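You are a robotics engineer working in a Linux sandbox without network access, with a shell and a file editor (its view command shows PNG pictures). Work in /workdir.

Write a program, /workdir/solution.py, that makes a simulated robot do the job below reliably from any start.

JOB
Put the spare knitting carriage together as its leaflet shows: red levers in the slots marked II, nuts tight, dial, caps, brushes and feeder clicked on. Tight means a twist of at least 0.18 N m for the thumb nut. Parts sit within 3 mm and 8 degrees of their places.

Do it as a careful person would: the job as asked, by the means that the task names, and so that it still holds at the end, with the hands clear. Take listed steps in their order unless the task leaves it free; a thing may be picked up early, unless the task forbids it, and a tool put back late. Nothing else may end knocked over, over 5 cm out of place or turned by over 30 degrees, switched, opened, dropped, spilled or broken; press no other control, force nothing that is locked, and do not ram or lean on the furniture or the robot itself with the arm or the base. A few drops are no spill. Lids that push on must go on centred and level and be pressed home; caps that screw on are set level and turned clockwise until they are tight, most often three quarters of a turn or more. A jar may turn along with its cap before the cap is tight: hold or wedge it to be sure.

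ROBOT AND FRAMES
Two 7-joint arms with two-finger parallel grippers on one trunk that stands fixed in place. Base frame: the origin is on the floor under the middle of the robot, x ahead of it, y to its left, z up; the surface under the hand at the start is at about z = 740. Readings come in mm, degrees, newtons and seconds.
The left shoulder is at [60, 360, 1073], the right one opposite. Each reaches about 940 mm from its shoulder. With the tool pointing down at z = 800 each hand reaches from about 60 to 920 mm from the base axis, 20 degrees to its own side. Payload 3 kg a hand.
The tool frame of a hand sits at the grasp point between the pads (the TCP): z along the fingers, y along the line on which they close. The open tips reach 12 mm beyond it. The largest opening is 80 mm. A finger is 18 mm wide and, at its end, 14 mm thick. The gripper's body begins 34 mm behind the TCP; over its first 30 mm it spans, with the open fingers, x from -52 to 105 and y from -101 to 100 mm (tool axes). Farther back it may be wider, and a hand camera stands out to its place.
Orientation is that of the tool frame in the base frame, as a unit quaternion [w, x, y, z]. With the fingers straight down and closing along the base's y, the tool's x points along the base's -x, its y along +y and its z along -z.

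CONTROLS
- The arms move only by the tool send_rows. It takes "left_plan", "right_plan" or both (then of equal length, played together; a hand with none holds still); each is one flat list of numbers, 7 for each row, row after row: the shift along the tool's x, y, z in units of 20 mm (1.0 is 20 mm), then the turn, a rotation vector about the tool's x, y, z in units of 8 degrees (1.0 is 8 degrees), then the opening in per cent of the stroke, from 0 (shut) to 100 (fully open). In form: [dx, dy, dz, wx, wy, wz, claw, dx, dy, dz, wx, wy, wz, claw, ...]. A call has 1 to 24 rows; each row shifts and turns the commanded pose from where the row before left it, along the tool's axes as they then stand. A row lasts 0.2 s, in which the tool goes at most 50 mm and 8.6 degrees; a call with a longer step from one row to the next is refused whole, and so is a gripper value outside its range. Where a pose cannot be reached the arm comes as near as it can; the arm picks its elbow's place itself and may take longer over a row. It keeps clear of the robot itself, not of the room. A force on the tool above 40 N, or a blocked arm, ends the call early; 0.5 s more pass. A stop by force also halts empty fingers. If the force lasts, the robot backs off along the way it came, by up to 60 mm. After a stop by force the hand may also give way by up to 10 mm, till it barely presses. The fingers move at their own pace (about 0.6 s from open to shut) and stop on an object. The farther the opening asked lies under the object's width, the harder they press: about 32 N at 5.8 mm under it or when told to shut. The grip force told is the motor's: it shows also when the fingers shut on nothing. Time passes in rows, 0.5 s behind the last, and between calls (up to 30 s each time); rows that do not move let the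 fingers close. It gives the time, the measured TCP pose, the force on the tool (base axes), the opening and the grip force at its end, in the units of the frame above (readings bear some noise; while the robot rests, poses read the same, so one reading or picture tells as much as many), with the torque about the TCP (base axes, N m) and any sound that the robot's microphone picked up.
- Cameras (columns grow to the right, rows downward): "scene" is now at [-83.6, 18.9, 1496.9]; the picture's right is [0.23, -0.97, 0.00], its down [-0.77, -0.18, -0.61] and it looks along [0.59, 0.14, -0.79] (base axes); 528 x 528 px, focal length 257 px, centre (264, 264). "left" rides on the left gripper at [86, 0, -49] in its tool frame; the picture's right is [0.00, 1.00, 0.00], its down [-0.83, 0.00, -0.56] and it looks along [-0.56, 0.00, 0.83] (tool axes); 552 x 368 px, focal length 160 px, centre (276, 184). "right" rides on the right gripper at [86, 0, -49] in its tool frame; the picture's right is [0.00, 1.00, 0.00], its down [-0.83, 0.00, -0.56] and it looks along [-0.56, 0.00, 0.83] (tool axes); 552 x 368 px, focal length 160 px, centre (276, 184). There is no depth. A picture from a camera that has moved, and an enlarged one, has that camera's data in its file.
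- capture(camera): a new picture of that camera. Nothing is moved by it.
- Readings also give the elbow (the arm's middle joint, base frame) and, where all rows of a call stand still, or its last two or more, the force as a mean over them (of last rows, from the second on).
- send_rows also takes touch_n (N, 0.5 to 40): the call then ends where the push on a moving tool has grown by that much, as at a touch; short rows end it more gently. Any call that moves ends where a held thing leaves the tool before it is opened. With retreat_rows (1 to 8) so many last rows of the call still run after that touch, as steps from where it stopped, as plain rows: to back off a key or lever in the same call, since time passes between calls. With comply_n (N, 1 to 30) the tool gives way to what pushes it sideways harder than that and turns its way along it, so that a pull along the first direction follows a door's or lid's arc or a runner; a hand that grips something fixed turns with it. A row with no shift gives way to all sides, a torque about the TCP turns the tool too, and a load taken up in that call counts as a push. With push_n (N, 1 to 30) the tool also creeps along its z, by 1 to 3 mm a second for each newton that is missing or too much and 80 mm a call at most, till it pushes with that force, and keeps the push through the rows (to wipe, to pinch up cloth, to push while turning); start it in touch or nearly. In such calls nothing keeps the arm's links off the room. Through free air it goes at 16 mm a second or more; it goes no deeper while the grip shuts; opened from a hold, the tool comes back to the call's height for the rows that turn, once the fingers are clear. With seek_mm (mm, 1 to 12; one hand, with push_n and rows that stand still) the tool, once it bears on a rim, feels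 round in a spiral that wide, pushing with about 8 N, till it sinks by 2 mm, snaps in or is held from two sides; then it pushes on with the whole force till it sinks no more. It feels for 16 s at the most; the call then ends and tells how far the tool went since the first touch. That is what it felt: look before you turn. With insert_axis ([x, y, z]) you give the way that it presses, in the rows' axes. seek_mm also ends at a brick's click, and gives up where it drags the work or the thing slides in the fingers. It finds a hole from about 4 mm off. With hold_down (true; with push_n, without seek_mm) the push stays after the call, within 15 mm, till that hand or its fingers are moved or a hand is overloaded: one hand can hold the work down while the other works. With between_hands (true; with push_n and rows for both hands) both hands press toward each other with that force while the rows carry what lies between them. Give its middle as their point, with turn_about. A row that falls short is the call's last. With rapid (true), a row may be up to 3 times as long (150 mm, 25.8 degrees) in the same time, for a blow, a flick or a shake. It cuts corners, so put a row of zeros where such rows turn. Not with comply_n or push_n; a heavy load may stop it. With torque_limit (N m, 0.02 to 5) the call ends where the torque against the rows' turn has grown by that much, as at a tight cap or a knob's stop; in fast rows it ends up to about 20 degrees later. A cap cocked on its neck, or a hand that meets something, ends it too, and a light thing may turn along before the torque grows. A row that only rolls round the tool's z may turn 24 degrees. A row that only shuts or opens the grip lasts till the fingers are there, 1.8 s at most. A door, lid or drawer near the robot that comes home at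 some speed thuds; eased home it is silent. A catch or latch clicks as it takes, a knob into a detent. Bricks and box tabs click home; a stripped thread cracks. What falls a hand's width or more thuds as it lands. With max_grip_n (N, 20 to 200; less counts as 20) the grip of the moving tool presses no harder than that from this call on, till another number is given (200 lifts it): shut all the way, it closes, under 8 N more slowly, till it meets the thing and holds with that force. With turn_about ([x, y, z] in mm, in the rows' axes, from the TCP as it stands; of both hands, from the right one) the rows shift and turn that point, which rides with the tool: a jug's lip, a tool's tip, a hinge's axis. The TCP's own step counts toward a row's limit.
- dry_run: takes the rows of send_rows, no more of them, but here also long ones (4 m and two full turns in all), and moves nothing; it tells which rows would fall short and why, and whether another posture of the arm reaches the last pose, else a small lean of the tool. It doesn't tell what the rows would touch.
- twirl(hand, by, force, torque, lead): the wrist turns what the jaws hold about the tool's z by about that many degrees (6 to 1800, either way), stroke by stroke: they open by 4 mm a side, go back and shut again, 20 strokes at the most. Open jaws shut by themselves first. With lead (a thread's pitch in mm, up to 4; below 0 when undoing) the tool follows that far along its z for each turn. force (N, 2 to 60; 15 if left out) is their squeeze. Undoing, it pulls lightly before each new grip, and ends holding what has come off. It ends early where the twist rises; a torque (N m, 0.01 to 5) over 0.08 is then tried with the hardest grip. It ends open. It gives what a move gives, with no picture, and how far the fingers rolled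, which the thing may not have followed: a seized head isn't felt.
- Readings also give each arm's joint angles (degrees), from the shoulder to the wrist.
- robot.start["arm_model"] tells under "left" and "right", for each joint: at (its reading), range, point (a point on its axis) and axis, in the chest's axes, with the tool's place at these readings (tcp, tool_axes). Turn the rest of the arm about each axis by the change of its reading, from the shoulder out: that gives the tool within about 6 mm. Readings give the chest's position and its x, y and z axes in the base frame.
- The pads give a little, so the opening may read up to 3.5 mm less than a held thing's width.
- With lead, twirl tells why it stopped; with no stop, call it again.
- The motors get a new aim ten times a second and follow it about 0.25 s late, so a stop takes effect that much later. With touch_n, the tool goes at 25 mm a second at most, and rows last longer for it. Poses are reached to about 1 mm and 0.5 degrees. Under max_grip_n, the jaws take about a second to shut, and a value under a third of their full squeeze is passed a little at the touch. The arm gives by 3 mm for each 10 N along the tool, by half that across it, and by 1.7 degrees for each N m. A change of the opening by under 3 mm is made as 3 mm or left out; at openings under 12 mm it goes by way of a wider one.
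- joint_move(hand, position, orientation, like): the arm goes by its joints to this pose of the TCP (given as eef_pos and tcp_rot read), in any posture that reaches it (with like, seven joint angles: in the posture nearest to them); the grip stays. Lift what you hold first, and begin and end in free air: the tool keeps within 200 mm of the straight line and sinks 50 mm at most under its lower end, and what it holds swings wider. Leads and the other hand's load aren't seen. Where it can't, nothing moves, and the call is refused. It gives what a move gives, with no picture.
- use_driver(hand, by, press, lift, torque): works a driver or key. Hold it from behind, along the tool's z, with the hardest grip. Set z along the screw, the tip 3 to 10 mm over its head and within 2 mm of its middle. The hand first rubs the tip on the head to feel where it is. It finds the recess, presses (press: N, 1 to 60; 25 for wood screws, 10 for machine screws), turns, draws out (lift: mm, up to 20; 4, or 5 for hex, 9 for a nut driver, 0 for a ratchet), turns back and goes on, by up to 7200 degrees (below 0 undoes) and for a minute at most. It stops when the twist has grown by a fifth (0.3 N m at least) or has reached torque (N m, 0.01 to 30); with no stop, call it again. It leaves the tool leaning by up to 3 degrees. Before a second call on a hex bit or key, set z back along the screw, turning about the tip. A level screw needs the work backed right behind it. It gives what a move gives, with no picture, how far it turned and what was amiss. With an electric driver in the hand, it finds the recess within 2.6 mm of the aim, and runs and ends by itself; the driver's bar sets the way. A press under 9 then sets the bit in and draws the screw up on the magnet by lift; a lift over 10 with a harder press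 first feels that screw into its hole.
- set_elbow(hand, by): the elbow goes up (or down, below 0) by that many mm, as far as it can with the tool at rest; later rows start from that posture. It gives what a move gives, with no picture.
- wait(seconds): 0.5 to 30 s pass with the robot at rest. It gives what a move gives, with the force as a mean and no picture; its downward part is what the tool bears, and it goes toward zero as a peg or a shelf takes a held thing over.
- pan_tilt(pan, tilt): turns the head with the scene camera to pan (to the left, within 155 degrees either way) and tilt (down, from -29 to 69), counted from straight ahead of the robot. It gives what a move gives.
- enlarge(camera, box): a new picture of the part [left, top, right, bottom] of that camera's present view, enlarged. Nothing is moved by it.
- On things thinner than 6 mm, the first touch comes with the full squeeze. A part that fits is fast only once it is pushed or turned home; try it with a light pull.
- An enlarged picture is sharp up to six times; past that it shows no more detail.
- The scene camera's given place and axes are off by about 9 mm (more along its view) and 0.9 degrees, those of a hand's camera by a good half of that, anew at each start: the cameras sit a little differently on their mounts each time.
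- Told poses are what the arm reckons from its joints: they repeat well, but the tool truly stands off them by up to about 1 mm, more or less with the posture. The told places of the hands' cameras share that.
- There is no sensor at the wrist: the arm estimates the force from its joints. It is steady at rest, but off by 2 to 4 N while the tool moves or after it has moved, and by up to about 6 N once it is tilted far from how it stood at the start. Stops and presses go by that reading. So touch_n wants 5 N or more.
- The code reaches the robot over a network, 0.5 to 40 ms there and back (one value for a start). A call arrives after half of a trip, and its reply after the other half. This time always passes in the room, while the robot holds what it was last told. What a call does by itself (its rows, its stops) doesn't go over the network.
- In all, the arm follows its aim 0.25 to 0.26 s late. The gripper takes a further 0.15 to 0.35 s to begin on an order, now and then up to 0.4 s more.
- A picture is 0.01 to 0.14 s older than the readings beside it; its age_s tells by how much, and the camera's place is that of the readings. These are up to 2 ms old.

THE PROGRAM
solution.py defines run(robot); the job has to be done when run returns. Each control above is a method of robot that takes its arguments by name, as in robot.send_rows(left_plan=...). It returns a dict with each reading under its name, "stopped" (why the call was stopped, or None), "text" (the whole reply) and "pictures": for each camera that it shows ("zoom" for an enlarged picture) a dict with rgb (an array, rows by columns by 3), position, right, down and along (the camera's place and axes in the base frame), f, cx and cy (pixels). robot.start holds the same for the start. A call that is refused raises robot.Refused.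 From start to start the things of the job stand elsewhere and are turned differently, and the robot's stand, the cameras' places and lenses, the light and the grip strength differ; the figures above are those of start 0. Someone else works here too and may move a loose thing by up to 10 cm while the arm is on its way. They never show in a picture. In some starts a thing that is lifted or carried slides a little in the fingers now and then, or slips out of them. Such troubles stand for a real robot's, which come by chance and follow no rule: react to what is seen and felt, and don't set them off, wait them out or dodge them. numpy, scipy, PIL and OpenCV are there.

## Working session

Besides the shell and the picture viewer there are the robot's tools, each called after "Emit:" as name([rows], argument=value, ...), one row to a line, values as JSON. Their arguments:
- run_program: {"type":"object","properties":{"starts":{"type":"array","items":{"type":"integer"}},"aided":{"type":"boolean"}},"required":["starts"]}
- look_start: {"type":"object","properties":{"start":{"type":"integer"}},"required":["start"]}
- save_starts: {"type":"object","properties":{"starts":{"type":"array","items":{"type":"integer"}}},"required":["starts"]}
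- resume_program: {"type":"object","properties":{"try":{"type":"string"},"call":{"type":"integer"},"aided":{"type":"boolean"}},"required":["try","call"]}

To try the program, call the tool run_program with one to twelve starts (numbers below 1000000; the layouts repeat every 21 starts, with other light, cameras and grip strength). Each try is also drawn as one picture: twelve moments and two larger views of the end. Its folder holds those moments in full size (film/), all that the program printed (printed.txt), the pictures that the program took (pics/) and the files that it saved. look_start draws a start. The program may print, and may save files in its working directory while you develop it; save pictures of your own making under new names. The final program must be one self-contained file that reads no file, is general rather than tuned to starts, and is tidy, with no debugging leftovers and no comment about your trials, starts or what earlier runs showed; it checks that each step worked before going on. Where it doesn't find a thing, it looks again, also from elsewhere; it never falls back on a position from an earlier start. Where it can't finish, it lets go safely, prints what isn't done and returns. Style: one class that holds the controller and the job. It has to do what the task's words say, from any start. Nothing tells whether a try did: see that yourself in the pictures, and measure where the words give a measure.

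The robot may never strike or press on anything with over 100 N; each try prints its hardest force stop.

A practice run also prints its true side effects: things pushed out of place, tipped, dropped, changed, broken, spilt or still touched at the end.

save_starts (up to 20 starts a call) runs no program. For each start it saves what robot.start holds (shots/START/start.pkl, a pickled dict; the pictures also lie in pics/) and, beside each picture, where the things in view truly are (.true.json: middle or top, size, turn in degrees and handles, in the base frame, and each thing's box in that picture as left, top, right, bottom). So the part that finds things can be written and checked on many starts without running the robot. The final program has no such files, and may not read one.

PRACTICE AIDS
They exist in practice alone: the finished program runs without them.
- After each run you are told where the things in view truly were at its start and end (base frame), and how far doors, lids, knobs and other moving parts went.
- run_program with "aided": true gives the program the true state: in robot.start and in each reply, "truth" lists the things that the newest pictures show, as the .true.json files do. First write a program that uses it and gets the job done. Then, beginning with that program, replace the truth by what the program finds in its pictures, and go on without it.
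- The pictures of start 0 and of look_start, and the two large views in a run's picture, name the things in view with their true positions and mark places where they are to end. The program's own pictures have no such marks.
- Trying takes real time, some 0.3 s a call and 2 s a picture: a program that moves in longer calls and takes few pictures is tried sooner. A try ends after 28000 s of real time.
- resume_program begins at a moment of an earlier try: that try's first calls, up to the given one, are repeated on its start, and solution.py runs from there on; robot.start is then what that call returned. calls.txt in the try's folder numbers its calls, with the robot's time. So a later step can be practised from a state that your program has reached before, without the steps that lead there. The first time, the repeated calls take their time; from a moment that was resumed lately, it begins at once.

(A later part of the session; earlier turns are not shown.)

```bash
cd /workdir && cat src/d_job.py
```

```text
# ---------------------------------------------------------------- the controller and the job

MAP_CORNER, MAP_SIZE = np.array([0.0, -900.0]), (1300, 1900)
PARKED = {'left': (590, 560, 1100), 'right': (590, -520, 1100)}
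# Pairs of places from which the left and the right hand look over the table.
OVERVIEWS = [((390, 400, 1170), (390, -230, 1170)), ((540, 520, 1130), (540, -400, 1130)),
             ((430, 250, 1130), (480, -110, 1130))]
PATIENCE = 40       # how many moves and searches may go by without another part being fitted


class Trouble(Exception):
    """A step did not go as it should."""


class Unreachable(Trouble):
    """The arm has no way to a pose, and has not set out."""


class Missing(Trouble):
    """A part was not found anywhere."""


class Dropped(Exception):
    """The fingers have lost what they held."""


def cost_of(plan):
    return plan['cost'] if plan else np.inf


def hand_poses(plan):
    """Where a plan needs room for the hand."""
    if 'stroke' in plan:
        return [pose(share * plan['stroke']) @ plan['start'] for share in (0, 0.5, 1)]
    return [T @ plan['hold'] for T in [plan['start']] + [plan['goal']] * (not plan['fetching'])]


def without(things, thing):
    return [other for other in things if other is not thing]


class Job:
    def __init__(self, robot):
        self.robot = robot
        self.now = robot.start
        self.claw = {hand: 80.0 for hand in HANDS}
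        self.aim = {hand: self.tcp(hand) for hand in HANDS}
        self.lens = {hand: make_view(robot.start['pictures'][hand], hand) for hand in HANDS}
        self.told_mount = {hand: inv(self.tcp(hand)) @ self.lens[hand]['told'] for hand in HANDS}
        self.mount = {hand: np.eye(4) for hand in HANDS}      # how each camera truly sits, against its told pose
        self.pictures_taken = {hand: 1 for hand in HANDS}
        self.wood = {hand: None for hand in HANDS}
        self.table = 740.0
        self.base = self.leaflet = None
        self.steps = leaflet_steps(SLOTS[0])
        self.loose, self.fitted = [], []
        self.carrying = None        # the plan whose thing is in the fingers
        self.shunned = []           # hands and poses that have led to trouble
        self.heard = ''

    # ------------------------------------------------------------ moving

    def tcp(self, hand):
        w, x, y, z = self.now[hand + '_tcp_rot']
        return pose(self.now[hand + '_eef_pos'], Rotation.from_quat([x, y, z, w]).as_rotvec(degrees=True))

    def width(self, hand):
        return self.now[hand + '_gripper_width']

    def rows(self, hand, path, pace, turn=8.0):
        """Rows that take the tool through the poses, at most pace mm and turn degrees in each."""
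        rows, at = [], self.aim[hand]
        for goal in path:
            start, count = at, int(max(distance(at, goal) / pace, angle_between(at, goal) / turn)) + 1
            for k in range(1, count + 1):
                after = between(start, goal, k / count)
                change, at = inv(at) @ after, after
                rows.append([*change[:3, 3] / 20, *turn_of(change) / 8, self.claw[hand] / 0.8])
        return rows

    def still(self, hand, count):
        return [[0, 0, 0, 0, 0, 0, self.claw[hand] / 0.8]] * count

    def send(self, hand, rows, **options):
        """Plays the rows and tells why they were stopped, if they were."""
        for k in range(0, len(rows), 24):
            self.now = self.robot.send_rows(**{hand + '_plan': np.ravel(rows[k:k + 24]).tolist()}, **options)
            self.heard += self.now.get('heard') or ''
            for row in np.array(rows[k:k + 24]):
                self.aim[hand] = self.aim[hand] @ pose(20 * row[:3], 8 * row[3:6])
            stopped = self.now['stopped']
            if not stopped and not options and distance(self.aim[hand], self.tcp(hand)) > 8:
                stopped = 'the arm fell short'
            if stopped or 'push_n' in options:
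                self.aim[hand] = self.tcp(hand)
            if self.carrying and self.carrying['hand'] == hand:
                if 'left the tool' in (stopped or '') or self.width(hand) < 2:
                    raise Dropped(f"the {self.carrying['thing']['kind']} slipped out of the fingers")
            if stopped:
                return stopped
        return None

    def move(self, hand, path, pace=40.0, **options):
        return self.send(hand, self.rows(hand, path, pace) + self.still(hand, 1), **options)

    def rise(self, hand, by):
        """Takes the hand straight up, slowly at first."""
        self.move(hand, [lifted(self.aim[hand], 8)], 4)
        self.move(hand, [lifted(self.aim[hand], by - 8)], 20)

    def set_claw(self, hand, opening):
        self.claw[hand] = float(np.clip(opening, 0, 80))
        self.send(hand, self.still(hand, 3))

    def heights(self, things, bulk=BASE_BULK):
        """Height maps of the table with these things on it: with a small and with a generous margin round them."""
        solids = solids_of(things) + moved(bulk, self.base)['solids'] + moved(LEAFLET_BULK, self.leaflet)['solids']
        grid = np.full(MAP_SIZE, self.table, np.float32)
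        for corners in sorted((solid['corners'] for solid in solids), key=lambda c: c[:, 2].max()):
            outline = cv2.convexHull(np.round((corners[:, :2] - MAP_CORNER)[:, ::-1]).astype(np.int32))
            cv2.fillConvexPoly(grid, outline, float(corners[:, 2].max()))
        return [cv2.dilate(grid, cv2.getStructuringElement(cv2.MORPH_ELLIPSE, (size, size))) for size in (3, 15)]

    def surroundings(self, thing=None):
        return self.heights(without(self.loose + self.fitted, thing))

    def over_base(self, thing):
        x, y, _ = apply(inv(self.base), middle_of(thing))
        return bool(abs(x) < 110 and abs(y) < 145)

    @staticmethod
    def height_at(grid, points):
        return grid[tuple(np.clip(np.round(points[:, :2] - MAP_CORNER).astype(int), 0, np.subtract(MAP_SIZE, 1)).T)]

    def headroom(self, grid, T, cloud):
        """How far the points, given in the frame T, could sink before one meets something."""
        points = apply(T, cloud)
        return float((points[:, 2] - self.height_at(grid, points)).min())

    def fits(self, hand, T, opening, grids, room=1.0):
        """What speaks against having the hand at T, as a cost; infinite if it cannot be there."""
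        (reach, bend, roll), cloud = arm_posture(hand, T), hand_cloud(round(opening))
        if T[2, 2] > -0.5 or not 1.5 < reach < 497 or bend < -20:
            return np.inf
        if any(self.headroom(grids[0], T, points) < room for points in (cloud[::20], cloud)):
            return np.inf
        roll, upright_roll = abs(roll), abs(wrist_roll(hand, T)[0])
        roll = max(min(roll, upright_roll), roll - min(0.3 * reach, 20))
        if roll > 156 or self.headroom(grids[1], T, wrist_cloud(hand, T)) < 5:
            return np.inf
        cramped = self.headroom(grids[1], T, cloud) < room
        tried = sum(max(0, 30 - angle_between(T, other)) for who, other in self.shunned
                    if who == hand and distance(T, other) < 40)
        strained = 0.3 * max(0, 25 - reach) + 0.1 * max(0, roll - 130, -bend) + max(0, upright_roll - 156)
        return 8 * cramped + tried + strained + 0.02 * roll

    @contextlib.contextmanager
    def trying(self, hand, T):
        """If what follows runs into trouble, poses like this one cost more from then on."""
        try:
            yield
        except Trouble:
            self.shunned.append((hand, T))
            raise

    def route(self, hand, goal, grids, cloud, bend):
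        """Poses from here to the goal, bent toward the robot, each as high as the things below require."""
        start = self.aim[hand]
        (roll0, lean0), (roll1, lean1) = wrist_roll(hand, start), wrist_roll(hand, goal)
        count = int(max(distance(start, goal) + 2 * bend, 3 * abs(roll1 - roll0),
                        3 * np.linalg.norm(lean1 - lean0)) / 10) + 2
        path, needed = [], []
        for share in np.linspace(0, 1, count):
            position = start[:3, 3] + share * (goal[:3, 3] - start[:3, 3]) - (bend * np.sin(np.pi * share), 0, 0)
            yaw = middle_yaw(hand, position) + roll0 + share * (roll1 - roll0)
            T = pose(position, lean0 + share * (lean1 - lean0)) @ flat(0, 0, 0, yaw) @ DOWN
            for _ in range(2):
                short = min(15, spare_reach(hand, start), spare_reach(hand, goal)) - spare_reach(hand, T)
                T[:2, 3] -= max(short, 0) * unit((position - shoulder(hand))[:2])
            points = np.concatenate([cloud, wrist_cloud(hand, T)])
            room = self.headroom(grids[1], T, points)
            if room < -150:
                room = self.headroom(grids[0], T, points)
            path.append(T)
            needed.append(T[2, 3] + max(0, 10 - room))
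        apart = np.abs(np.subtract.outer(np.arange(count), np.arange(count)))
        needed = (np.array(needed) - 8.0 * np.maximum(apart - 1, 0)).max(1)
        needed = np.minimum(np.maximum.accumulate(needed), np.maximum.accumulate(needed[::-1])[::-1])
        return [at_height(T, z) for T, z in zip(path, needed)] + [goal]

    def in_reach(self, hand, path):
        rows = self.rows(hand, path[:-1:len(path) // 22 + 1] + path[-1:], 4000, 360)
        reply = self.robot.dry_run(**{hand + '_plan': np.ravel(rows).tolist()})
        if 'fall short' in reply['text']:  #DEV
            note('dry', reply['text'][:200])  #DEV
        return 'fall short' not in reply['text']

    def travel(self, hand, goal):
        """Goes to a pose in free air, over whatever is in the way."""
        load = self.carrying['thing'] if self.carrying and self.carrying['hand'] == hand else None
        cloud = hand_cloud(round(max(self.width(hand), self.claw[hand])))
        grids = self.surroundings(load)
        if load:
            part = KINDS[load['kind']]
            shadow = apply(self.tcp(hand) @ load['held'], part['cloud'])
            shadow[:, 2] = shadow[:, 2].min() - part['sag']
            cloud = np.concatenate([cloud, apply(load['held'], part['cloud']), apply(inv(self.tcp(hand)), shadow)])
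        (x0, y0), _, (x1, y1), _ = apply(self.base, REST_ZONE)[:, :2].astype(int) - MAP_CORNER.astype(int)
        grids[1][x0:x1, y0:y1] = np.maximum(grids[1][x0:x1, y0:y1], self.table + REST_HEIGHT)
        routes = [self.route(hand, goal, grids, cloud, bend) for bend in (0, 60, 130, 220)]
        tops = [max(T[2, 3] for T in path) for path in routes]
        order = sorted(range(len(routes)), key=lambda k: tops[k] + 0.6 * len(routes[k]))
        path = next((routes[k] for k in order if tops[k] < self.table + 480 and self.in_reach(hand, routes[k])), None)
        if not path:
            raise Unreachable(f'the {hand} hand has no way to {goal[:3, 3].round()}')
        inject(self, hand, path, load)  #DEV
        stopped = self.move(hand, path[:-2:2 if load else 4] + path[-2:], 25 if load else 48)
        if not stopped and distance(self.tcp(hand), goal) > 3:
            note('off by', self.tcp(hand)[:3, 3] - goal[:3, 3], self.now[hand + '_joint angles'])  #DEV
            self.aim[hand] = self.tcp(hand)
            stopped = self.move(hand, [goal], 10)
        if stopped or distance(self.tcp(hand), goal) > 6:
            note('joints', self.tcp(hand)[:3, 3], goal[:3, 3], self.now[hand + '_joint angles'])  #DEV
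            raise Trouble(f'the {hand} hand did not arrive ({stopped})')
        self.aim[hand] = between(self.aim[hand], self.tcp(hand), 0.3)

    def park(self, hand):
        if distance(self.tcp(hand), hand_pose(PARKED[hand], 0)) > 30:
            self.travel(hand, hand_pose(PARKED[hand], 0))

    def use(self, hand):
        """Takes the other hand out of this one's way, and untwists this arm if its elbow has wandered."""
        self.park(HANDS[hand == 'left'])
        if abs(self.now[hand + '_joint angles'][2]) > 50:
            self.park(hand)
            note('twisted', self.now[hand + '_joint angles'])  #DEV
            with contextlib.suppress(self.robot.Refused):
                self.now = self.robot.joint_move(hand=hand, position=list(PARKED[hand]), orientation=[0, 0, 1, 0],
                                                 like=[-18, 5, 0, 110, 0, 65, -18])
                self.aim[hand] = self.tcp(hand)

    # ------------------------------------------------------------ looking

    def camera(self, view):
        return view['told'] @ self.mount[view['hand']] @ view['turn']

    def photograph(self, hand, points, margin=0.0, screens=()):
        """A picture by this hand's camera, enlarged to the points (base frame) and a margin round them.

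        The gripper hides part of the view, and so may the things that are given as screens.
        """
        lens, eye = self.lens[hand], self.told_mount[hand] @ self.mount[hand]
        to_camera = inv(self.tcp(hand) @ eye)
        seen = apply(to_camera, points)
        uv, pad = project(lens, seen), margin * lens['f'] / np.maximum(seen[:, 2:], 30)
        full = np.array(lens['rgb'].shape[1::-1])
        low, high = np.clip((uv - pad).min(0), 0, full), np.clip((uv + pad).max(0), 0, full)
        half = full / 2 * np.clip(((high - low) / full).max(), 1 / 6, 1)
        middle = np.clip((low + high) / 2, half, full - half)
        box = np.round([*middle - half, *middle + half]).astype(int).tolist()
        view = make_view(self.robot.enlarge(camera=hand, box=box)['pictures']['zoom'], hand, self.wood[hand])
        view['screens'] = (moved(hand_shape(round(self.width(hand))), inv(eye))['solids']
                           + solids_of([dict(thing, pose=to_camera @ thing['pose']) for thing in screens]))
        if self.pictures_taken[hand] < 12:
            self.pictures_taken[hand] += 1
            self.told_mount[hand] = between(self.told_mount[hand], inv(self.tcp(hand)) @ view['told'],
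                                            1 / self.pictures_taken[hand])
        view['tcp'] = view['told'] @ inv(self.told_mount[hand])
        self.aim[hand] = between(self.aim[hand], view['tcp'], 0.5)
        return view

    def score(self, views, name, T, shifts=np.zeros((1, 3)), step=2):
        """How well the pictures show such a part at T, moved by each of the shifts."""
        part = KINDS[name]
        return sum(score_shifts(view, self.camera(view), part['shape'], T, shifts, step,
                                colour_mask(view, part['colour'])) for view in views) / len(views)

    def best_of(self, views, name, poses, shifts, step):
        """The poses, each at the best of the shifts, as (score, pose) and best first."""
        table = [self.score(views, name, T, shifts, step) for T in poses]
        return sorted(((scores.max(), pose(shifts[scores.argmax()]) @ T) for scores, T in zip(table, poses)),
                      key=lambda option: -option[0])

    def refine(self, views, shape, T, sigma, reaches, count=250):
        """A shape's pose, fitted to the pictures from a guess, and the share of its edges that they confirm."""
< truncated lines 288-336 >
...pend((scores.max(), pose(shifts[scores.argmax()]) @ T))
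        T = max(found, key=lambda f: f[0])[1]
        self.leaflet = self.refine(views, LEAFLET_FOOT, T, (4, 4, 0.1, 0.02, 0.02, 1), (5, 3, 2))[0]

    def views_of_base(self, hand):
        """Yields pictures of the base from several sides, each with the base's pose in the camera's frame."""
        self.use(hand)
        grids, corners = self.surroundings(), apply(self.base, ring(rect(-94, 84, -126, 126), 0))
        facing, side = bearing(hand, self.base[:3, 3]), np.sign(WRIST_MIDDLE[hand])
        places = np.concatenate([grid_within(36, 2) + (0, 0, z) for z in range(-28, 29, 7)]) + self.base[:3, 3]
        for yaw, pitch in ((-60, 10), (0, -15), (0, 15), (70, 0), (130, 15), (30, 0), (-30, -10), (100, 25)):
            attitude = hand_pose((0, 0, 0), facing + side * yaw, pitch)
            eye = attitude @ self.told_mount[hand]
            T = pose(self.base[:3, 3] - 210 * unit(eye[:3, 2] + (0, 0, -0.7)) - eye[:3, 3]) @ attitude
            T[:2, 3] -= max(0, 25 - spare_reach(hand, T)) * 1.1 * unit((T[:3, 3] - shoulder(hand))[:2])
            if self.fits(hand, T, 80, grids, 15) == np.inf or T[2, 3] < self.table + 110:
                continue
            with contextlib.suppress(Unreachable):
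                self.travel(hand, T)
                view = self.photograph(hand, corners, 10)
                for _, T in search_shape(view, self.camera(view), BASE, None, places, 2,
                                         [flat(0, 0, 0, yaw_of(self.base) + turn) for turn in (-1.5, 0, 1.5)]):
                    T, share = self.refine([view], BASE, T, (4, 4, 6, 1, 1, 1.5), (3, 3, 2, 1.2, 0.8), 500)
                    note('base view', hand, share, (T - self.base)[:3, 3])  #DEV
                    if share > 0.6:
                        yield view, inv(self.camera(view)) @ T

    def calibrate(self, hand):
        """Learns how a hand's camera sits on its mount, from views of the base; the left hand also places the base."""
        sightings = list(itertools.islice(self.views_of_base(hand), 5))
        if len(sightings) < 2:
            raise Trouble(f'the {hand} camera did not get a good view of the base')
        views, poses = zip(*sightings)
        level = flat(*self.base[:2, 3], self.table + BASE_HEIGHT, yaw_of(self.base))

        def poses_of(x):
            return [inv(view['told'] @ pose(x[:3], x[3:6])) @ nudged(level, x[6:]) for view in views]

        placed = (15, 15, 0.5, 0.05, 0.05, 2) if hand == 'left' else (0.8, 0.8, 0.5, 0.05, 0.05, 0.2)
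        x, _ = fit_edges(views, BASE, poses_of, (6, 6, 9, 1, 1, 1, *placed), (1, 1, 0.8, 0.6), 500, poses)
        self.mount[hand] = pose(x[:3], x[3:6])
        if hand == 'left':
            self.base = nudged(level, x[6:])
            self.table = self.base[2, 3] - BASE_HEIGHT
        return views

    def slot_marked_two(self, views):
        """Which slot is marked II: the one with more red at its outer end."""
        def red(slot):
            x, y = np.meshgrid(slot + np.arange(-6, 6.1, 0.4), np.r_[-122:-114, 115:123])
            points, total = apply(self.base, np.stack([x, y, 0 * x], -1)), 0
            for view in views:
                log = np.log(pixels_at(view['rgb'], project(view, apply(inv(self.camera(view)), points))) + 8)
                tint = log[..., 0] - log[..., 1]
                total += (tint - tint.min(1, keepdims=True)).mean()
            note('red', slot, total / len(views))  #DEV
            return total

        return max(SLOTS, key=red)

    def ground(self, thing=None):
        """A height map of what is broad enough for a thing to lie on."""
        cores = cv2.erode(self.heights(without(self.fitted, thing), BOARD_AND_WALL)[0], np.ones((23, 23)))
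        return cv2.dilate(cores, np.ones((15, 15)))

    def places_in_view(self, view, places, ground, highest):
        """Those of the places, set on the ground, where the camera could see a part of this kit.

        Highest is how far over the table they may be.
        """
        places = np.column_stack([places[:, :2], self.height_at(ground, places)])
        bulk = moved(LEAFLET, self.leaflet)['solids'] + moved(BOARD, self.base)['solids']
        return places[~hidden(places + (0, 0, 15), self.camera(view)[:3, 3], bulk, 1)
                      & (places[:, 1] < self.base[1, 3] + OTHER_KIT) & (places[:, 2] < self.table + highest)]

    def candidates(self, view, name, most, fallen=False):
        """Where an overview seems to show such a part, as (score, thing) and best first."""
        part, found = KINDS[name], []
        step = 3 if part['size'] < 100 else 5
        places = self.places_in_view(view, grid_within(560, step) + (620, view['told'][1, 3], 0), self.ground(),
                                     65 if fallen else 1)
        for _, T in search_shape(view, self.camera(view), part['shape'], part['colour'], places, step,
                                 attitudes(name, fallen), most):
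            lean = 3.0 if name == 'sinker plate' else 0.1
            T = self.refine([view], part['shape'], T, (4, 4, 0.5 + lean, lean, lean, 8), (step + 1, 2, 1.2), 120)[0]
            sunk = max(0, self.table - apply(T, part['cloud'])[:, 2].min())
            found.append((self.score([view], name, T)[0], dict(kind=name, pose=lifted(T, sunk))))
        return sorted(found, key=lambda f: -f[0])

    def take_stock(self, views):
        """Lists the loose parts that the overviews show."""
        wanted = collections.Counter(step['kind'] for step in self.steps)
        found = [f for view in views for name in wanted for f in self.candidates(view, name, wanted[name] + 1)]
        for score, thing in sorted(found, key=lambda f: -f[0]):
            if wanted[thing['kind']] and score > 0.35 and not any(overlap(thing, other) for other in self.loose):
                wanted[thing['kind']] -= 1
                self.loose.append(thing)
        for name in wanted.elements():
            with contextlib.suppress(Trouble):
                self.find(name)

    def survey(self):
        views = self.find_base()
        self.find_leaflet(views)
        self.steps = leaflet_steps(self.slot_marked_two(self.calibrate('left')))
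        self.calibrate('right')
        self.find_leaflet(views)
        self.take_stock(views)

    # ------------------------------------------------------------ looking for a part that is astray

    def look_over(self, point, turn):
        """Takes the nearer hand to where its camera has a point on the table in view, and gives that hand."""
        hand, grids = nearer_hand(point), self.surroundings()
        T = hand_pose((*point[:2], self.table + 180), bearing(hand, point) + turn) @ pose((5, 0, 0))
        for _ in range(40):
            if spare_reach(hand, T) > 15 and self.fits(hand, T, 80, grids, 15) < 8:
                break
            T[:2, 3] += (10 if spare_reach(hand, T) > 400 else -10) * unit((T[:3, 3] - shoulder(hand))[:2])
        self.use(hand)
        self.claw[hand] = 80
        self.travel(hand, T)
        return hand

    def leads(self, hand, thing):
        """A few places round the one known last where a wide picture may show the thing."""
        name, part, centre = thing['kind'], KINDS[thing['kind']], middle_of(thing)
        view = self.photograph(hand, ring(circle(135 + part['size'] / 2, *centre[:2], 12), self.table))
        ground = self.ground(thing)
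        places = self.places_in_view(view, grid_within(135, 4) + centre, ground, 65)
        found = [dict(kind=name, pose=T, views=[], ground=ground) for _, T in search_shape(
            view, self.camera(view), part['shape'], part['colour'], places, 4, attitudes(name, True), 10)]
        return [lead for lead in found if not self.accounted_for(lead, thing)][:6 if part['colour'] == 'pale' else 4]

    def accounted_for(self, lead, thing):
        """Whether a lead in the search for a thing only shows another part, whose place is known."""
        return any(np.linalg.norm((middle_of(lead) - middle_of(other)) * (1, 1, 0.8)) < 9
                   for other in without(self.loose + self.fitted, thing) if KINDS[other['kind']]['size'] < 100
                   and not other.get('astray')
                   and (other['kind'] == thing['kind'] or 'step' in other or lead.get('score', 1) < 0.75))

    def shows_bore(self, views, T):
        """Above zero if the pictures show a bore in the underside of a part at T, below zero if they show none."""
        def brightness(view, radius):
            points = apply(inv(self.camera(view)) @ T, ring(circle(radius), 0))
            return np.median(np.log(pixels_at(view['rgb'], project(view, points[None])).mean(2) + 8))

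        return sum(max(0, unit(T[:3, 3] - self.camera(view)[:3, 3]) @ T[:3, 2])
                   * (brightness(view, 6.2) - brightness(view, 2) - 0.2) for view in views)

    def work_out(self, lead, thorough):
        """Finds how the part lies at a lead's place, from the close pictures of it, and notes how well that fits."""
        name, views, part = lead['kind'], lead['views'], KINDS[lead['kind']]
        line = np.arange(-2, 3)
        poses = [pose(middle_of(lead) - apply(T, part['middle'])) @ T for T in attitudes(name, True, thorough)]
        starts, lead['score'] = [], 0
        for _, T in self.best_of(views, name, poses, lattice(*[4 * line] * 2, 5 * line * (len(views) > 1)), 5):
            level = abs(T[2, 2]) > 0.999 and all(abs(tilt_of(T) - tilt_of(other)) > 1 for other in starts)
            if level or len(starts) < 1 + 4 * thorough and all(angle_between(T, other) > 30 for other in starts):
                starts.append(T)
        for T in starts + [lead['pose']]:
            for angle, step in ((16, 3), (16, 3), (8, 2), (8, 2), (4, 1)):
                turns = angle * min(1, 70 / part['size']) * np.concatenate([np.zeros((1, 3)), np.eye(3), -np.eye(3)])
                poses = [turned_about(apply(T, part['middle']), turn) @ T for turn in turns]
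                T = self.best_of(views, name, poses, lattice(*[step * line] * 3), step)[0][1]
            T, share = self.refine(views, part['shape'], T, (3, 3, 3, 8, 8, 8), (2.5, 1.5, 1, 0.7))
            sunk = np.clip(-2 - self.headroom(lead['ground'], T, part['cloud']), 0, 5)
            faint = part['colour'] == 'pale' and self.over_base(lead)       # pale on pale
            score = (share + self.score(views, name, T)[0]) / 2 + 0.06 * (tilt_of(T) < 45) + 0.05 * (faint - sunk)
            if thorough:  #DEV
                note('  start', score, 'share', share, 'tilt', tilt_of(T), apply(T, part['middle']))  #DEV
            if score > lead['score']:
                lead['score'], lead['pose'] = score, T

    def locate(self, thing, turns, enough=0.66):
        """Looks from several sides for a thing near where it was, however it lies. True if it was found."""
        def merit(lead):
            return lead['score'] + 0.2 * (lead['score'] > 0.8 and distance(lead['pose'], thing['pose']) < 4)

        leads = []
        for turn in turns:
            with contextlib.suppress(Unreachable):
                hand = self.look_over(middle_of(leads[0] if leads else thing), turn)
                leads = leads or self.leads(hand, thing)
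                for lead in leads:
                    lead['views'].append(self.photograph(hand, cloud_of(lead), 18))
                    self.work_out(lead, False)
                leads = sorted((lead for lead in leads if not self.accounted_for(lead, thing)), key=merit, reverse=True)
                note('leads', thing['kind'], [(lead['score'], tilt_of(lead['pose']), *middle_of(lead)) for lead in leads])  #DEV
                leads = [lead for lead in leads[:2] if lead['score'] > max(leads[0]['score'] - 0.15, 0.45)]
        for lead in leads:
            if lead['score'] < 0.8 or tilt_of(lead['pose']) > 6:
                self.work_out(lead, True)
        best = max((lead for lead in leads if not self.accounted_for(lead, thing)), key=merit, default=None)
        if not best or best['score'] < enough or len(best['views']) < 2:
            return False
        T, part = best['pose'], KINDS[thing['kind']]
        either_way = T, T @ turned_about(part['middle'], (180, 0, 0))
        if part['ends'] == 'alike':
            T = min(either_way, key=lambda T: tilt_of(T) + 0.3 * angle_between(T, thing['pose']))
        elif part['ends'] == 'bored':
            note('bore', [(tilt_of(T), self.shows_bore(best['views'], T)) for T in either_way])  #DEV
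            T = max(either_way, key=lambda T: self.shows_bore(best['views'], T) + 0.1 * (inv(T) @ thing['pose'])[2, 2])
        thing['pose'] = T
        gap = cloud_of(thing)[:, 2].min() - self.table
        if gap < 2:
            thing['pose'] = flat(*T[:2, 3], self.table, yaw_of(T)) if tilt_of(T) < 4 else lifted(T, -gap)
        self.refine(best['views'], KINDS[thing['kind']]['shape'], thing['pose'], [0.01] * 6, (0.7,))  #DEV
        note('LOCATED', thing['kind'], best['score'], 'tilt', tilt_of(T), 'yaw', yaw_of(T), middle_of(thing))  #DEV
        self.loose = [other for other in self.loose
                      if other is thing or np.linalg.norm(middle_of(other) - middle_of(thing)) > 6]
        return True

    def scan(self, thing):
        """Looks over the whole table for a thing, from one place after another. True if it was found."""
        known = [other for other in without(self.loose + self.fitted, thing)
                 if KINDS[other['kind']]['size'] < 100 or other['kind'] == thing['kind']]
        for hand, viewpoint in (pair for viewpoints in OVERVIEWS[::-1] for pair in zip(HANDS, viewpoints)):
            self.use(hand)
            self.travel(hand, hand_pose(viewpoint, 0, -7))
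            new = [lead for score, lead in self.candidates(self.overview(hand), thing['kind'], 8, True)
                   if score > 0.4 and not any(overlap(lead, other) for other in known)]
            for lead in new[:2]:
                known.append(lead)
                last_seen, thing['pose'] = thing.get('pose'), lead['pose']
                if self.locate(thing, (0, 80, -80)):
                    return True
                thing['pose'] = last_seen
        return False

    def search(self, thing):
        """Finds a loose thing that is not where it was: close by, or anywhere, or close by on weaker signs."""
        if not (self.locate(thing, (0, 80, -80)) or self.locate(thing, (-110, -35, 45)) or self.scan(thing)
                or self.locate(thing, (25, 120, -60), 0.59)):
            note('LOST', thing['kind'], middle_of(thing))  #DEV
            raise Missing(f"a {thing['kind']} was not found")
        thing.update({'astray': False, 'located': True, 'in the way': self.over_base(thing)})

    def find(self, name):
        """Finds a part that is not on the list, and lists it."""
        thing = dict(kind=name)
        if not self.scan(thing):
            raise Missing(f'a {name} was not found')
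        self.loose.append(thing)
```

```bash
cd /workdir && sed -n 1,340p src/e_job.py
```

```text
    # ------------------------------------------------------------ planning

    def best_turn(self, hand, T, way, opening, grids):
        """The cost of the best way to have this hold on a part at T, and T turned to suit it."""
        turned = [T @ flat(0, 0, 0, yaw) for yaw in range(0, 360, way['spin'])]
        return min(((self.fits(hand, T @ way['hold'], opening, grids), T) for T in turned), key=lambda pair: pair[0])

    def closes_freely(self, T, way, grids):
        """Whether the fingers of a hand at T have nothing between them but the part that they are to hold."""
        return all(self.headroom(grids[0], T, hand_cloud(opening)) > -1
                   for opening in range(round(way['width']) + 3, round(way['opening']), 14))

    def pick_ups(self, thing, grids, fetching):
        """Yields the ways to pick a thing up, cheapest first."""
        ways, waiting = holds(thing['kind'], fetching) * (tilt_of(thing['pose']) < 70), []
        if fetching and tilt_of(thing['pose']) > 25:
            ways = sorted(ways + turning_holds(thing['kind'], tuple(thing['pose'][2, :3].round(2))), key=cost_of)
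        for way, hand in itertools.product(ways, HANDS):
            while waiting and waiting[0]['cost'] < way['cost']:
                yield waiting.pop(0)
            cost, T = self.best_turn(hand, thing['pose'], way, way['opening'], grids)
            if cost < np.inf and passes(thing['kind'], T, way) and self.closes_freely(T @ way['hold'], way, grids):
                waiting.append(dict(way, thing=thing, hand=hand, start=T, fetching=fetching, cost=way['cost'] + cost))
                waiting.sort(key=cost_of)
        yield from waiting

    def plan_fitting(self, thing, goal, grids):
        """The best way to take a thing straight to its place, if there is one."""
        best = None
        for way in self.pick_ups(thing, grids, False):
            if way['cost'] > cost_of(best):
                break
            cost, T = self.best_turn(way['hand'], goal, way, way['width'] + RELEASE, grids)
            cost += way['cost'] + 2 * (way['hand'] == 'right')
            if cost < cost_of(best):
                best = dict(way, goal=T, cost=cost)
        return best

    def free_spots(self, thing, grid):
        """Places near the robot with room for a thing, best first. The rest of the sinker plate is left alone."""
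        room = cv2.distanceTransform(np.uint8(grid <= self.table + 1), cv2.DIST_L2, 3)
        size, spots = KINDS[thing['kind']]['size'], []
        for spot in itertools.product(range(320, 720, 25), range(-330, 760, 25)):
            x, y = spot - self.base[:2, 3]
            free = min(room[tuple((spot - MAP_CORNER).astype(int))], OTHER_KIT - y,
                       max(-240 - x, x + 90, 70 - y), spot[0] - 270, spot[1] + 400) - size / 2
            way = np.linalg.norm(spot - middle_of(thing)[:2])
            if free > 8 and way > 40:
                spots.append((way + 0.7 * np.hypot(x, y) - 3 * min(free, 60), spot))
        return [np.array(spot) for _, spot in sorted(spots)]

    def lies_handy(self, thing, goal, grids):
        """Whether a thing can be fitted with ease or, if it has fallen over, be turned nearer upright."""
        due = turnings_due(thing['kind'], thing['pose'])
        if not due:
            return cost_of(self.plan_fitting(thing, goal, grids)) < 25
        way = next(self.pick_ups(thing, grids, True), None)
        return bool(way) and turnings_due(thing['kind'], way['rest']) < due

    def settings_down(self, way, grids, goal=None):
        """Yields the way with free spots to end at; if the thing has a goal, only those where it lies handy."""
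        thing, yaw = way['thing'], yaw_of(way['start'] @ inv(way['release']))
        release, rest = (grounded(thing['kind'], way[key]) for key in ('release', 'rest'))
        righted = tilt_of(way['start']) > 25 > tilt_of(rest)
        for spot in self.free_spots(thing, grids[1])[:30 if goal is None or tilt_of(rest) < 25 else 8]:
            for turn in (0, 35, -35, 80, -80, 130, -130, 180):
                ground = flat(*spot, self.table, yaw + turn)
                cost = self.fits(way['hand'], ground @ release @ way['hold'], way['opening'], grids, 0.5)
                if cost < 3 + 4 * (tilt_of(way['start']) > 25) and (goal is None or righted or self.lies_handy(
                        dict(thing, pose=ground @ rest @ way['drift']), goal, grids)):
                    yield dict(way, goal=ground @ release, fetching=True)
                    break

    def plan_move(self, thing, goal, grids):
        """The best way to fit a thing, or else to bring it to a handier place. Without a goal, only the latter."""
        direct = None if goal is None else self.plan_fitting(thing, goal, grids)
        if cost_of(direct) < 24:
            return direct
        ways = list(itertools.islice(self.pick_ups(thing, grids, True), 8))
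        aims = [(way, goal) for way in ways[:4]] + [(way, None) for way in ways if not direct]
        fetches = (dict(fetch, cost=fetch['cost'] + (16 if aim is goal else 46))
                   for way, aim in aims for fetch in self.settings_down(way, grids, aim))
        plan = min(direct, next(fetches, None), key=cost_of)
        return plan if cost_of(plan) < 75 else min(plan, self.plan_draw(thing, grids), key=cost_of)

    def blocked(self, cloud, shift, grids):
        """Whether something stands in the way of these points as they slide."""
        now, *later = (self.headroom(grids[0], pose(share * shift), cloud) for share in (0, 0.5, 1))
        return now - min(later) > 4.5

    def plan_draw(self, thing, grids):
        """The best way to draw a far thing nearer, with one fingertip of the open hand pressed on its top."""
        middle, outline, hand, best = middle_of(thing), footprint(thing), nearer_hand(middle_of(thing)), None
        if np.linalg.norm((middle - shoulder(hand))[:2]) < 840:
            return None
        own, facing = self.heights([thing]), bearing(hand, middle)
        spots = [spot for spot in grid_within(80, 4) + middle if cv2.pointPolygonTest(outline, spot[:2], True) > 3]
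        for length, aside in itertools.product((DRAW, DRAW / 2), (0, 35, -35)):
            stroke = apply(flat(0, 0, 0, facing + aside), (-length, 0, -1))
            effort = 80 - length / 4 + abs(aside) / 5 + 25 * self.blocked(cloud_of(thing), stroke, grids)
            for spot, turn, pitch in itertools.product(spots, (40, -40, 20, -20), (47, 55)):
                top = np.append(spot[:2], self.height_at(own[0], spot[None]))
                start = hand_pose(top, facing + 180 + turn, pitch) @ pose((9, -50 * np.sign(turn), -12))
                plan = dict(thing=thing, hand=hand, opening=80, start=start, stroke=stroke,
                            cost=effort + np.linalg.norm(top - (*middle[:2], self.table)) / 2)
                if plan['cost'] < cost_of(best) and self.fits(hand, lifted(start, 2), 80, own) < np.inf:
                    plan['cost'] += max(self.fits(hand, T, 80, grids) for T in hand_poses(plan))
                    best = min(best, plan, key=cost_of)
        return best

    def plan_push(self, thing):
        """The best way to push a thing with the shut fingers: so that it tips nearer upright, or into the open."""
        name, cloud, up, best = thing['kind'], cloud_of(thing), thing['pose'][:3, 2], None
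        before, after, due = self.surroundings(), self.surroundings(thing), turnings_due(name, thing['pose'])
        outward = unit(next(iter(self.free_spots(thing, after[1])), (0, 0)) - middle_of(thing)[:2])
        for turn, depth in itertools.product(range(0, 360, 15), (6, 12)):
            height = max(np.ptp(cloud[:, 2]) - depth, 2)
            frame = flat(0, 0, cloud[:, 2].min() + height, turn + np.degrees(np.arctan2(-up[1], -up[0])))
            way, points = frame[:3, 0], apply(inv(frame), cloud)
            met, behind = points[points[:, 2] > -1], points[:, 0].min() - 4
            due_then = turnings_due(name, pushed(name, inv(frame) @ thing['pose'], height))
            blocked = self.blocked(cloud, PUSH * way, after)
            if due_then < due and not blocked:
                effort = 50 + 30 * due_then + 4 * way @ up - 2 * way[:2] @ outward
            else:
                effort = 105 + 30 * due + 25 * blocked - 12 * way[:2] @ outward
            for hand, yaw, pitch in itertools.product(HANDS, (0, 90, 180, 270), (0, -18, 18)):
                tip = (behind - (15 if yaw % 180 else 9), met[:, 1].mean(), 0)
                plan = dict(thing=thing, hand=hand, opening=0, stroke=(met[:, 0].min() + PUSH - behind) * way,
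                            start=frame @ hand_pose(tip, yaw, pitch) @ pose((0, 0, -12)),
                            cost=effort + 30 * self.over_base(thing) + depth / 3 + abs(pitch) / 3)
                if plan['cost'] < cost_of(best):
                    plan['cost'] += self.fits(hand, plan['start'], 0, before) + max(
                        self.fits(hand, T, 0, after) for T in hand_poses(plan)[1:])
                    best = min(best, plan, key=cost_of)
        return best

    def plan_with_neighbours(self, thing, goal, depth=2):
        """The next move toward getting a thing to its goal: its own, or that of a part which is in the way."""
        plan = self.plan_move(thing, goal, self.surroundings(thing))
        alone = self.plan_move(thing, goal, self.heights(self.fitted)) if depth and cost_of(plan) > 30 else None
        if tilt_of(thing['pose']) > 60:
            plan = min(plan, self.plan_push(thing), key=cost_of)
        if cost_of(alone) + 15 < cost_of(plan):
            for other, T in itertools.product(without(self.loose, thing), hand_poses(alone)):
                if distance(other['pose'], T) < 260 and self.fits(
                        alone['hand'], T, alone['opening'], self.heights([other])) == np.inf:
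                    return self.plan_with_neighbours(other, None, depth - 1) or plan or self.plan_push(thing)
        return plan or self.plan_push(thing)

    def place_of(self, step):
        """Where a step's part belongs, in the robot's frame."""
        carrier = next((thing['pose'] for thing in self.fitted if thing['kind'] == step['on']), None)
        if carrier is None:
            carrier = next((self.place_of(other) for other in self.steps if other['kind'] == step['on']), self.base)
        return carrier @ step['place']

    def mark_the_rear(self):
        """Notes which parts are in the way or would be hard to get at once the carriage has grown."""
        built = [dict(kind=step['kind'], pose=self.place_of(step)) for step in self.steps]
        for thing in self.loose:
            if distance(thing['pose'], self.base) < 260:
                turn = max(k for k, step in enumerate(self.steps) if step['kind'] == thing['kind'])
                now, later = (cost_of(next(self.pick_ups(thing, self.heights(things), True), None))
                              for things in ([], built[:turn]))
                thing['in the way'] = later > now + 12

    # ------------------------------------------------------------ picking up

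    def sight(self, view, thing):
        """Looks for a thing near where it was, and notes its pose if it is there."""
        part, T, middle = KINDS[thing['kind']], thing['pose'], middle_of(thing)
        level = tilt_of(T) < 0.5 and thing['kind'] != 'sinker plate'
        turns = range(-42, 43, 6) if part['size'] < 100 else range(-8, 9, 2)
        if part['spin'] == ROUND and tilt_of(T) < 10:
            turns = (0,)
        for score, T in search_shape(view, self.camera(view), part['shape'], part['colour'],
                                     grid_within(14, 1.5) + middle, 1.5,
                                     [flat(0, 0, 0, yaw) @ pose(-middle) @ T for yaw in turns]):
            lean = 0.1 if level else 3.0
            T, share = self.refine([view], part['shape'], T, (3, 3, 0.4 + lean * (part['size'] > 100), lean, lean, 6),
                                   (2.5, 1.5, 1, 0.6))
            note('sight', 'score', score, 'share', share, 'moved', T[:3, 3] - thing['pose'][:3, 3], 'tilt', tilt_of(T))  #DEV
            if share > 0.45 and score > 0.35:
                thing['pose'] = T
                return True
        return False

    def grasp(self, plan):
        """Closes the fingers on a thing and notes how it sits in them. False if the move has to be planned anew."""
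        thing, hand, opening = plan['thing'], plan['hand'], plan['opening']
        thing['pose'] = plan['start']
        self.use(hand)
        self.claw[hand] = opening
        with self.trying(hand, thing['pose'] @ plan['hold']):
            self.travel(hand, lifted(thing['pose'] @ plan['hold'], 55))
            above = self.photograph(hand, cloud_of(thing), 16, without(self.loose + self.fitted, thing))
            doubted = thing.pop('unsighted', False)
            if not self.sight(above, thing) and not doubted:
                thing['astray'] = thing['unsighted'] = True
                return False
            at, grids = thing['pose'] @ plan['hold'], self.surroundings(thing)
            at = lifted(at, np.clip(0.8 - self.headroom(grids[0], at, hand_cloud(round(opening))), 0, 2))
            if self.fits(hand, at, opening, grids, 0.3) == np.inf or not self.closes_freely(at, plan, grids):
                return False
            self.move(hand, [lifted(at, 36)], 15)
            stopped = (self.move(hand, [lifted(at, 28), lifted(at, 3)], 5, touch_n=9)
                       or self.move(hand, [at], 2, touch_n=9))
            if not stopped:
                self.set_claw(hand, 0)
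                note('closed', self.width(hand), 'of', plan['width'], 'at', self.tcp(hand)[:3, 3] - at[:3, 3], 'F', self.now[hand + '_contact_force'], self.now[hand + '_grip_force'])  #DEV
            excess, allowed = self.width(hand) - plan['width'], 8 if plan['fetching'] else 3
            if stopped or not -min(4.5, plan['width'] / 2) < excess < (2.5 if self.over_base(thing) else allowed):
                note('bad grasp', stopped and brief(self.now), self.tcp(hand)[:3, 3] - at[:3, 3])  #DEV
                self.set_claw(hand, opening)
                self.rise(hand, 50)
                thing['astray'] = True
                raise Trouble(f"the fingers did not close well on the {thing['kind']}")
        thing['held'] = inv(self.tcp(hand)) @ thing['pose'] @ plan['drift']
        plan.update(start=plan['start'] @ plan['drift'], goal=plan['goal'] @ plan['drift'])
        self.carrying = plan
        if not plan['fetching']:
            self.measure_hold(plan, above)
        return True

    def measure_hold(self, plan, above):
        """Works out how a thing sits in the fingers, from pictures of it before and after they closed."""
        thing = plan['thing']
        view = self.photograph(plan['hand'], cloud_of(thing), 5)
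        tcp, before = view['tcp'], thing['pose']
        expected = inv(tcp) @ before
        expected = pose((0, -(expected @ plan['hold'])[1, 3], 0)) @ expected

        def held(x):
            return inv(tcp) @ pose(x[:3]) @ tcp @ slid(expected, x[3:])

        def poses_of(x):
            return [inv(self.camera(above)) @ pose(x[:3]) @ before, inv(self.camera(view)) @ tcp @ held(x)]

        x, shares = fit_edges([above, view], KINDS[thing['kind']]['shape'], poses_of,
                              (1, 1, 1, 0.5, 0.5, 0.2, 1, 1, 3), (2, 1.2, 0.8, 0.6))
        thing['held'] = held(x)
        thing['clarity'], thing['looked'] = self.in_hand(view, thing['kind'], thing['held'])
        note('held', shares, 'vs plan', (thing['held'] @ plan['hold'])[:3, 3], turn_of(thing['held'] @ plan['hold']))  #DEV

    def in_hand(self, view, name, held):
        """How well one picture shows a held part near this pose in the tool's frame, and the pose that suits best."""
        eye = inv(self.camera(view)) @ view['tcp']
        x, shares = fit_edges([view], KINDS[name]['shape'], lambda x: [eye @ slid(held, x)],
                              (0.7, 0.3, 1, 1, 2.5, 1.5), (1.2, 0.8, 0.6, 0.5))
        return shares[0] + self.score([view], name, view['tcp'] @ slid(held, x), step=1)[0], slid(held, x)

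    def check_hold(self, hand, thing):
        """Looks whether the thing has slid in the fingers, and notes how it sits in them now."""
        name, before = thing['kind'], thing['looked']
        thing['pose'] = self.tcp(hand) @ thing['held']
        view = self.photograph(hand, cloud_of(thing), 12)
        turns = np.arange(-15, 16, 3) * min(1, 90 / KINDS[name]['size'])
        poses, starts = [view['tcp'] @ slid(before, (0, 0, 0, 0, turn, 0)) for turn in turns], [before]
        for xs, zs in ((np.arange(-4, 5), np.arange(-5, 8)), (np.arange(-8, 9), np.arange(8, 21))):
            shifts = lattice(xs, [0], zs) @ view['tcp'][:3, :3].T
            starts += [inv(view['tcp']) @ T for _, T in self.best_of([view], name, poses, shifts, 1)[:3]]
        options = [self.in_hand(view, name, T) for T in starts]

        def oddness(T):
            x, _, z = apply(T @ inv(before), (0, 0, 5)) - (0, 0, 5)
            return 0.015 * angle_between(T, before) + 0.04 * abs(x) + 0.01 * abs(z) + 0.08 * (T is not options[0][1])

        clarity, now = max(options, key=lambda option: option[0] - oddness(option[1]))
        slide = np.linalg.norm(apply(now, KINDS[name]['cloud']) - apply(before, KINDS[name]['cloud']), axis=1).max()
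        note('slide', slide, (now @ inv(before) @ pose((0, 0, 5)))[:3, 3] - (0, 0, 5), turn_of(now @ inv(before)), 'scores', thing['clarity'], [s for s, _ in options], 'width', self.width(hand))  #DEV
        if clarity < thing['clarity'] - 0.5:
            raise Trouble(f'it is not clear how the {name} sits in the fingers')
        if slide > 1.2:
            thing['looked'], thing['held'] = now, now @ inv(before) @ thing['held']

    # ------------------------------------------------------------ putting down and fitting

    def let_go(self, opening):
        """Opens the fingers round the held thing and takes them away from it."""
        (thing, hand), self.carrying = (self.carrying['thing'], self.carrying['hand']), None
        thing['pose'] = self.tcp(hand) @ thing['held']
        rows = self.rows(hand, [lifted(self.aim[hand], max(0, (self.tcp(hand) - self.aim[hand])[2, 3]))], 5)
        self.claw[hand] = min(80, max(opening, self.width(hand) + 6))
        self.send(hand, rows + self.still(hand, 4))
        if tilt_of(DOWN @ self.aim[hand]) > 25:
            self.move(hand, [self.aim[hand] @ pose((0, 0, -22))], 5)
        self.rise(hand, 55)

    def put_down(self, plan):
        """Sets the held thing down: at the plan's spot, or at another, or back where it was, or else where it is."""
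        thing, hand = plan['thing'], plan['hand']
        others = self.settings_down(dict(plan, hold=inv(thing['held'])), self.surroundings(thing))
        goals = itertools.chain([plan['goal']] * plan['fetching'], (way['goal'] for way in itertools.islice(others, 2)))
        sag = KINDS[thing['kind']]['sag']
        for tried, goal in enumerate(itertools.chain(goals, [plan['start']])):
            seat = goal @ inv(thing['held'])
            if thing['kind'] != 'handle':       # a hand that leans sideways has tipped the thing a little
                lean = np.degrees(np.arcsin(seat[2, 1])) * unit(np.cross(seat[:3, 1], (0, 0, 1)))
                seat = nudged(seat, (0, 0, 0, *-lean / 2))
            with contextlib.suppress(Trouble):
                self.travel(hand, lifted(seat, sag + 12))
                self.move(hand, [lifted(seat, sag + 4), lifted(seat, -0.8)], 2, touch_n=7)
                note('put down', self.tcp(hand)[:3, 3] - seat[:3, 3], self.now[hand + '_contact_force'], self.width(hand), brief(self.now))  #DEV
                if self.tcp(hand)[2, 3] < seat[2, 3] + (20 if tried else 9):
                    self.let_go(plan['opening'])
                    thing.update({'pose': goal, 'in the way': False, 'astray': tilt_of(plan['start']) > 25})
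                    return
            self.shunned.append((hand, seat))
            self.rise(hand, 25)
        self.move(hand, [at_height(self.aim[hand], self.table + 12)], 4, touch_n=7)
        self.let_go(plan['opening'])
        thing['astray'] = True

    def check_carriage(self, hand, goal, load):
        """Looks where the carriage stands round a goal, corrects what is known of it, and gives the goal anew."""
        shape = join(moved(BASE, inv(goal) @ self.base),
                     *[moved(KINDS[thing['kind']]['shape'], inv(goal) @ thing['pose']) for thing in self.fitted])
        around = apply(goal, ring(circle(45 + KINDS[load['kind']]['size'] / 3, sides=8), 0))
        view = self.photograph(hand, around, 0, [load])
        T, share = self.pinpoint(view, shape, goal, (1.5, 1.5, 0.5, 0.05, 0.05, 0.3), (2.2, 1.4, 0.9, 0.7), 1200)
        note('carriage', T[:3, 3] - goal[:3, 3], wrap(yaw_of(T) - yaw_of(goal)), 'share', share)  #DEV
        if share < 0.5:
            return goal
        change = flat(*T[:2, 3], 0, yaw_of(T) - yaw_of(goal)) @ pose((*-goal[:2, 3], 0))
        self.base = change @ self.base
        for thing in self.fitted:
            thing['pose'] = change @ thing['pose']
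        return change @ goal

    def check_pin(self, hand, goal, pin, load):
        """Takes a close look at the pin that a part is to go over, and gives the goal anew."""
        view = self.photograph(hand, apply(goal, pin['a']), 8, [load])
        T, share = self.pinpoint(view, pin, goal, (1, 1, 0.05, 0.05, 0.05, 0.05), (1.4, 0.9, 0.6, 0.5), 100)
        note('pin', T[:3, 3] - goal[:3, 3], 'share', share)  #DEV
        return between(goal, T, 0.8) if share > 0.6 else goal

    def engage(self, plan, step, seek):
        """Lowers the held thing into its guides, feeling round for them by seek mm if need be. True if it went in."""
```

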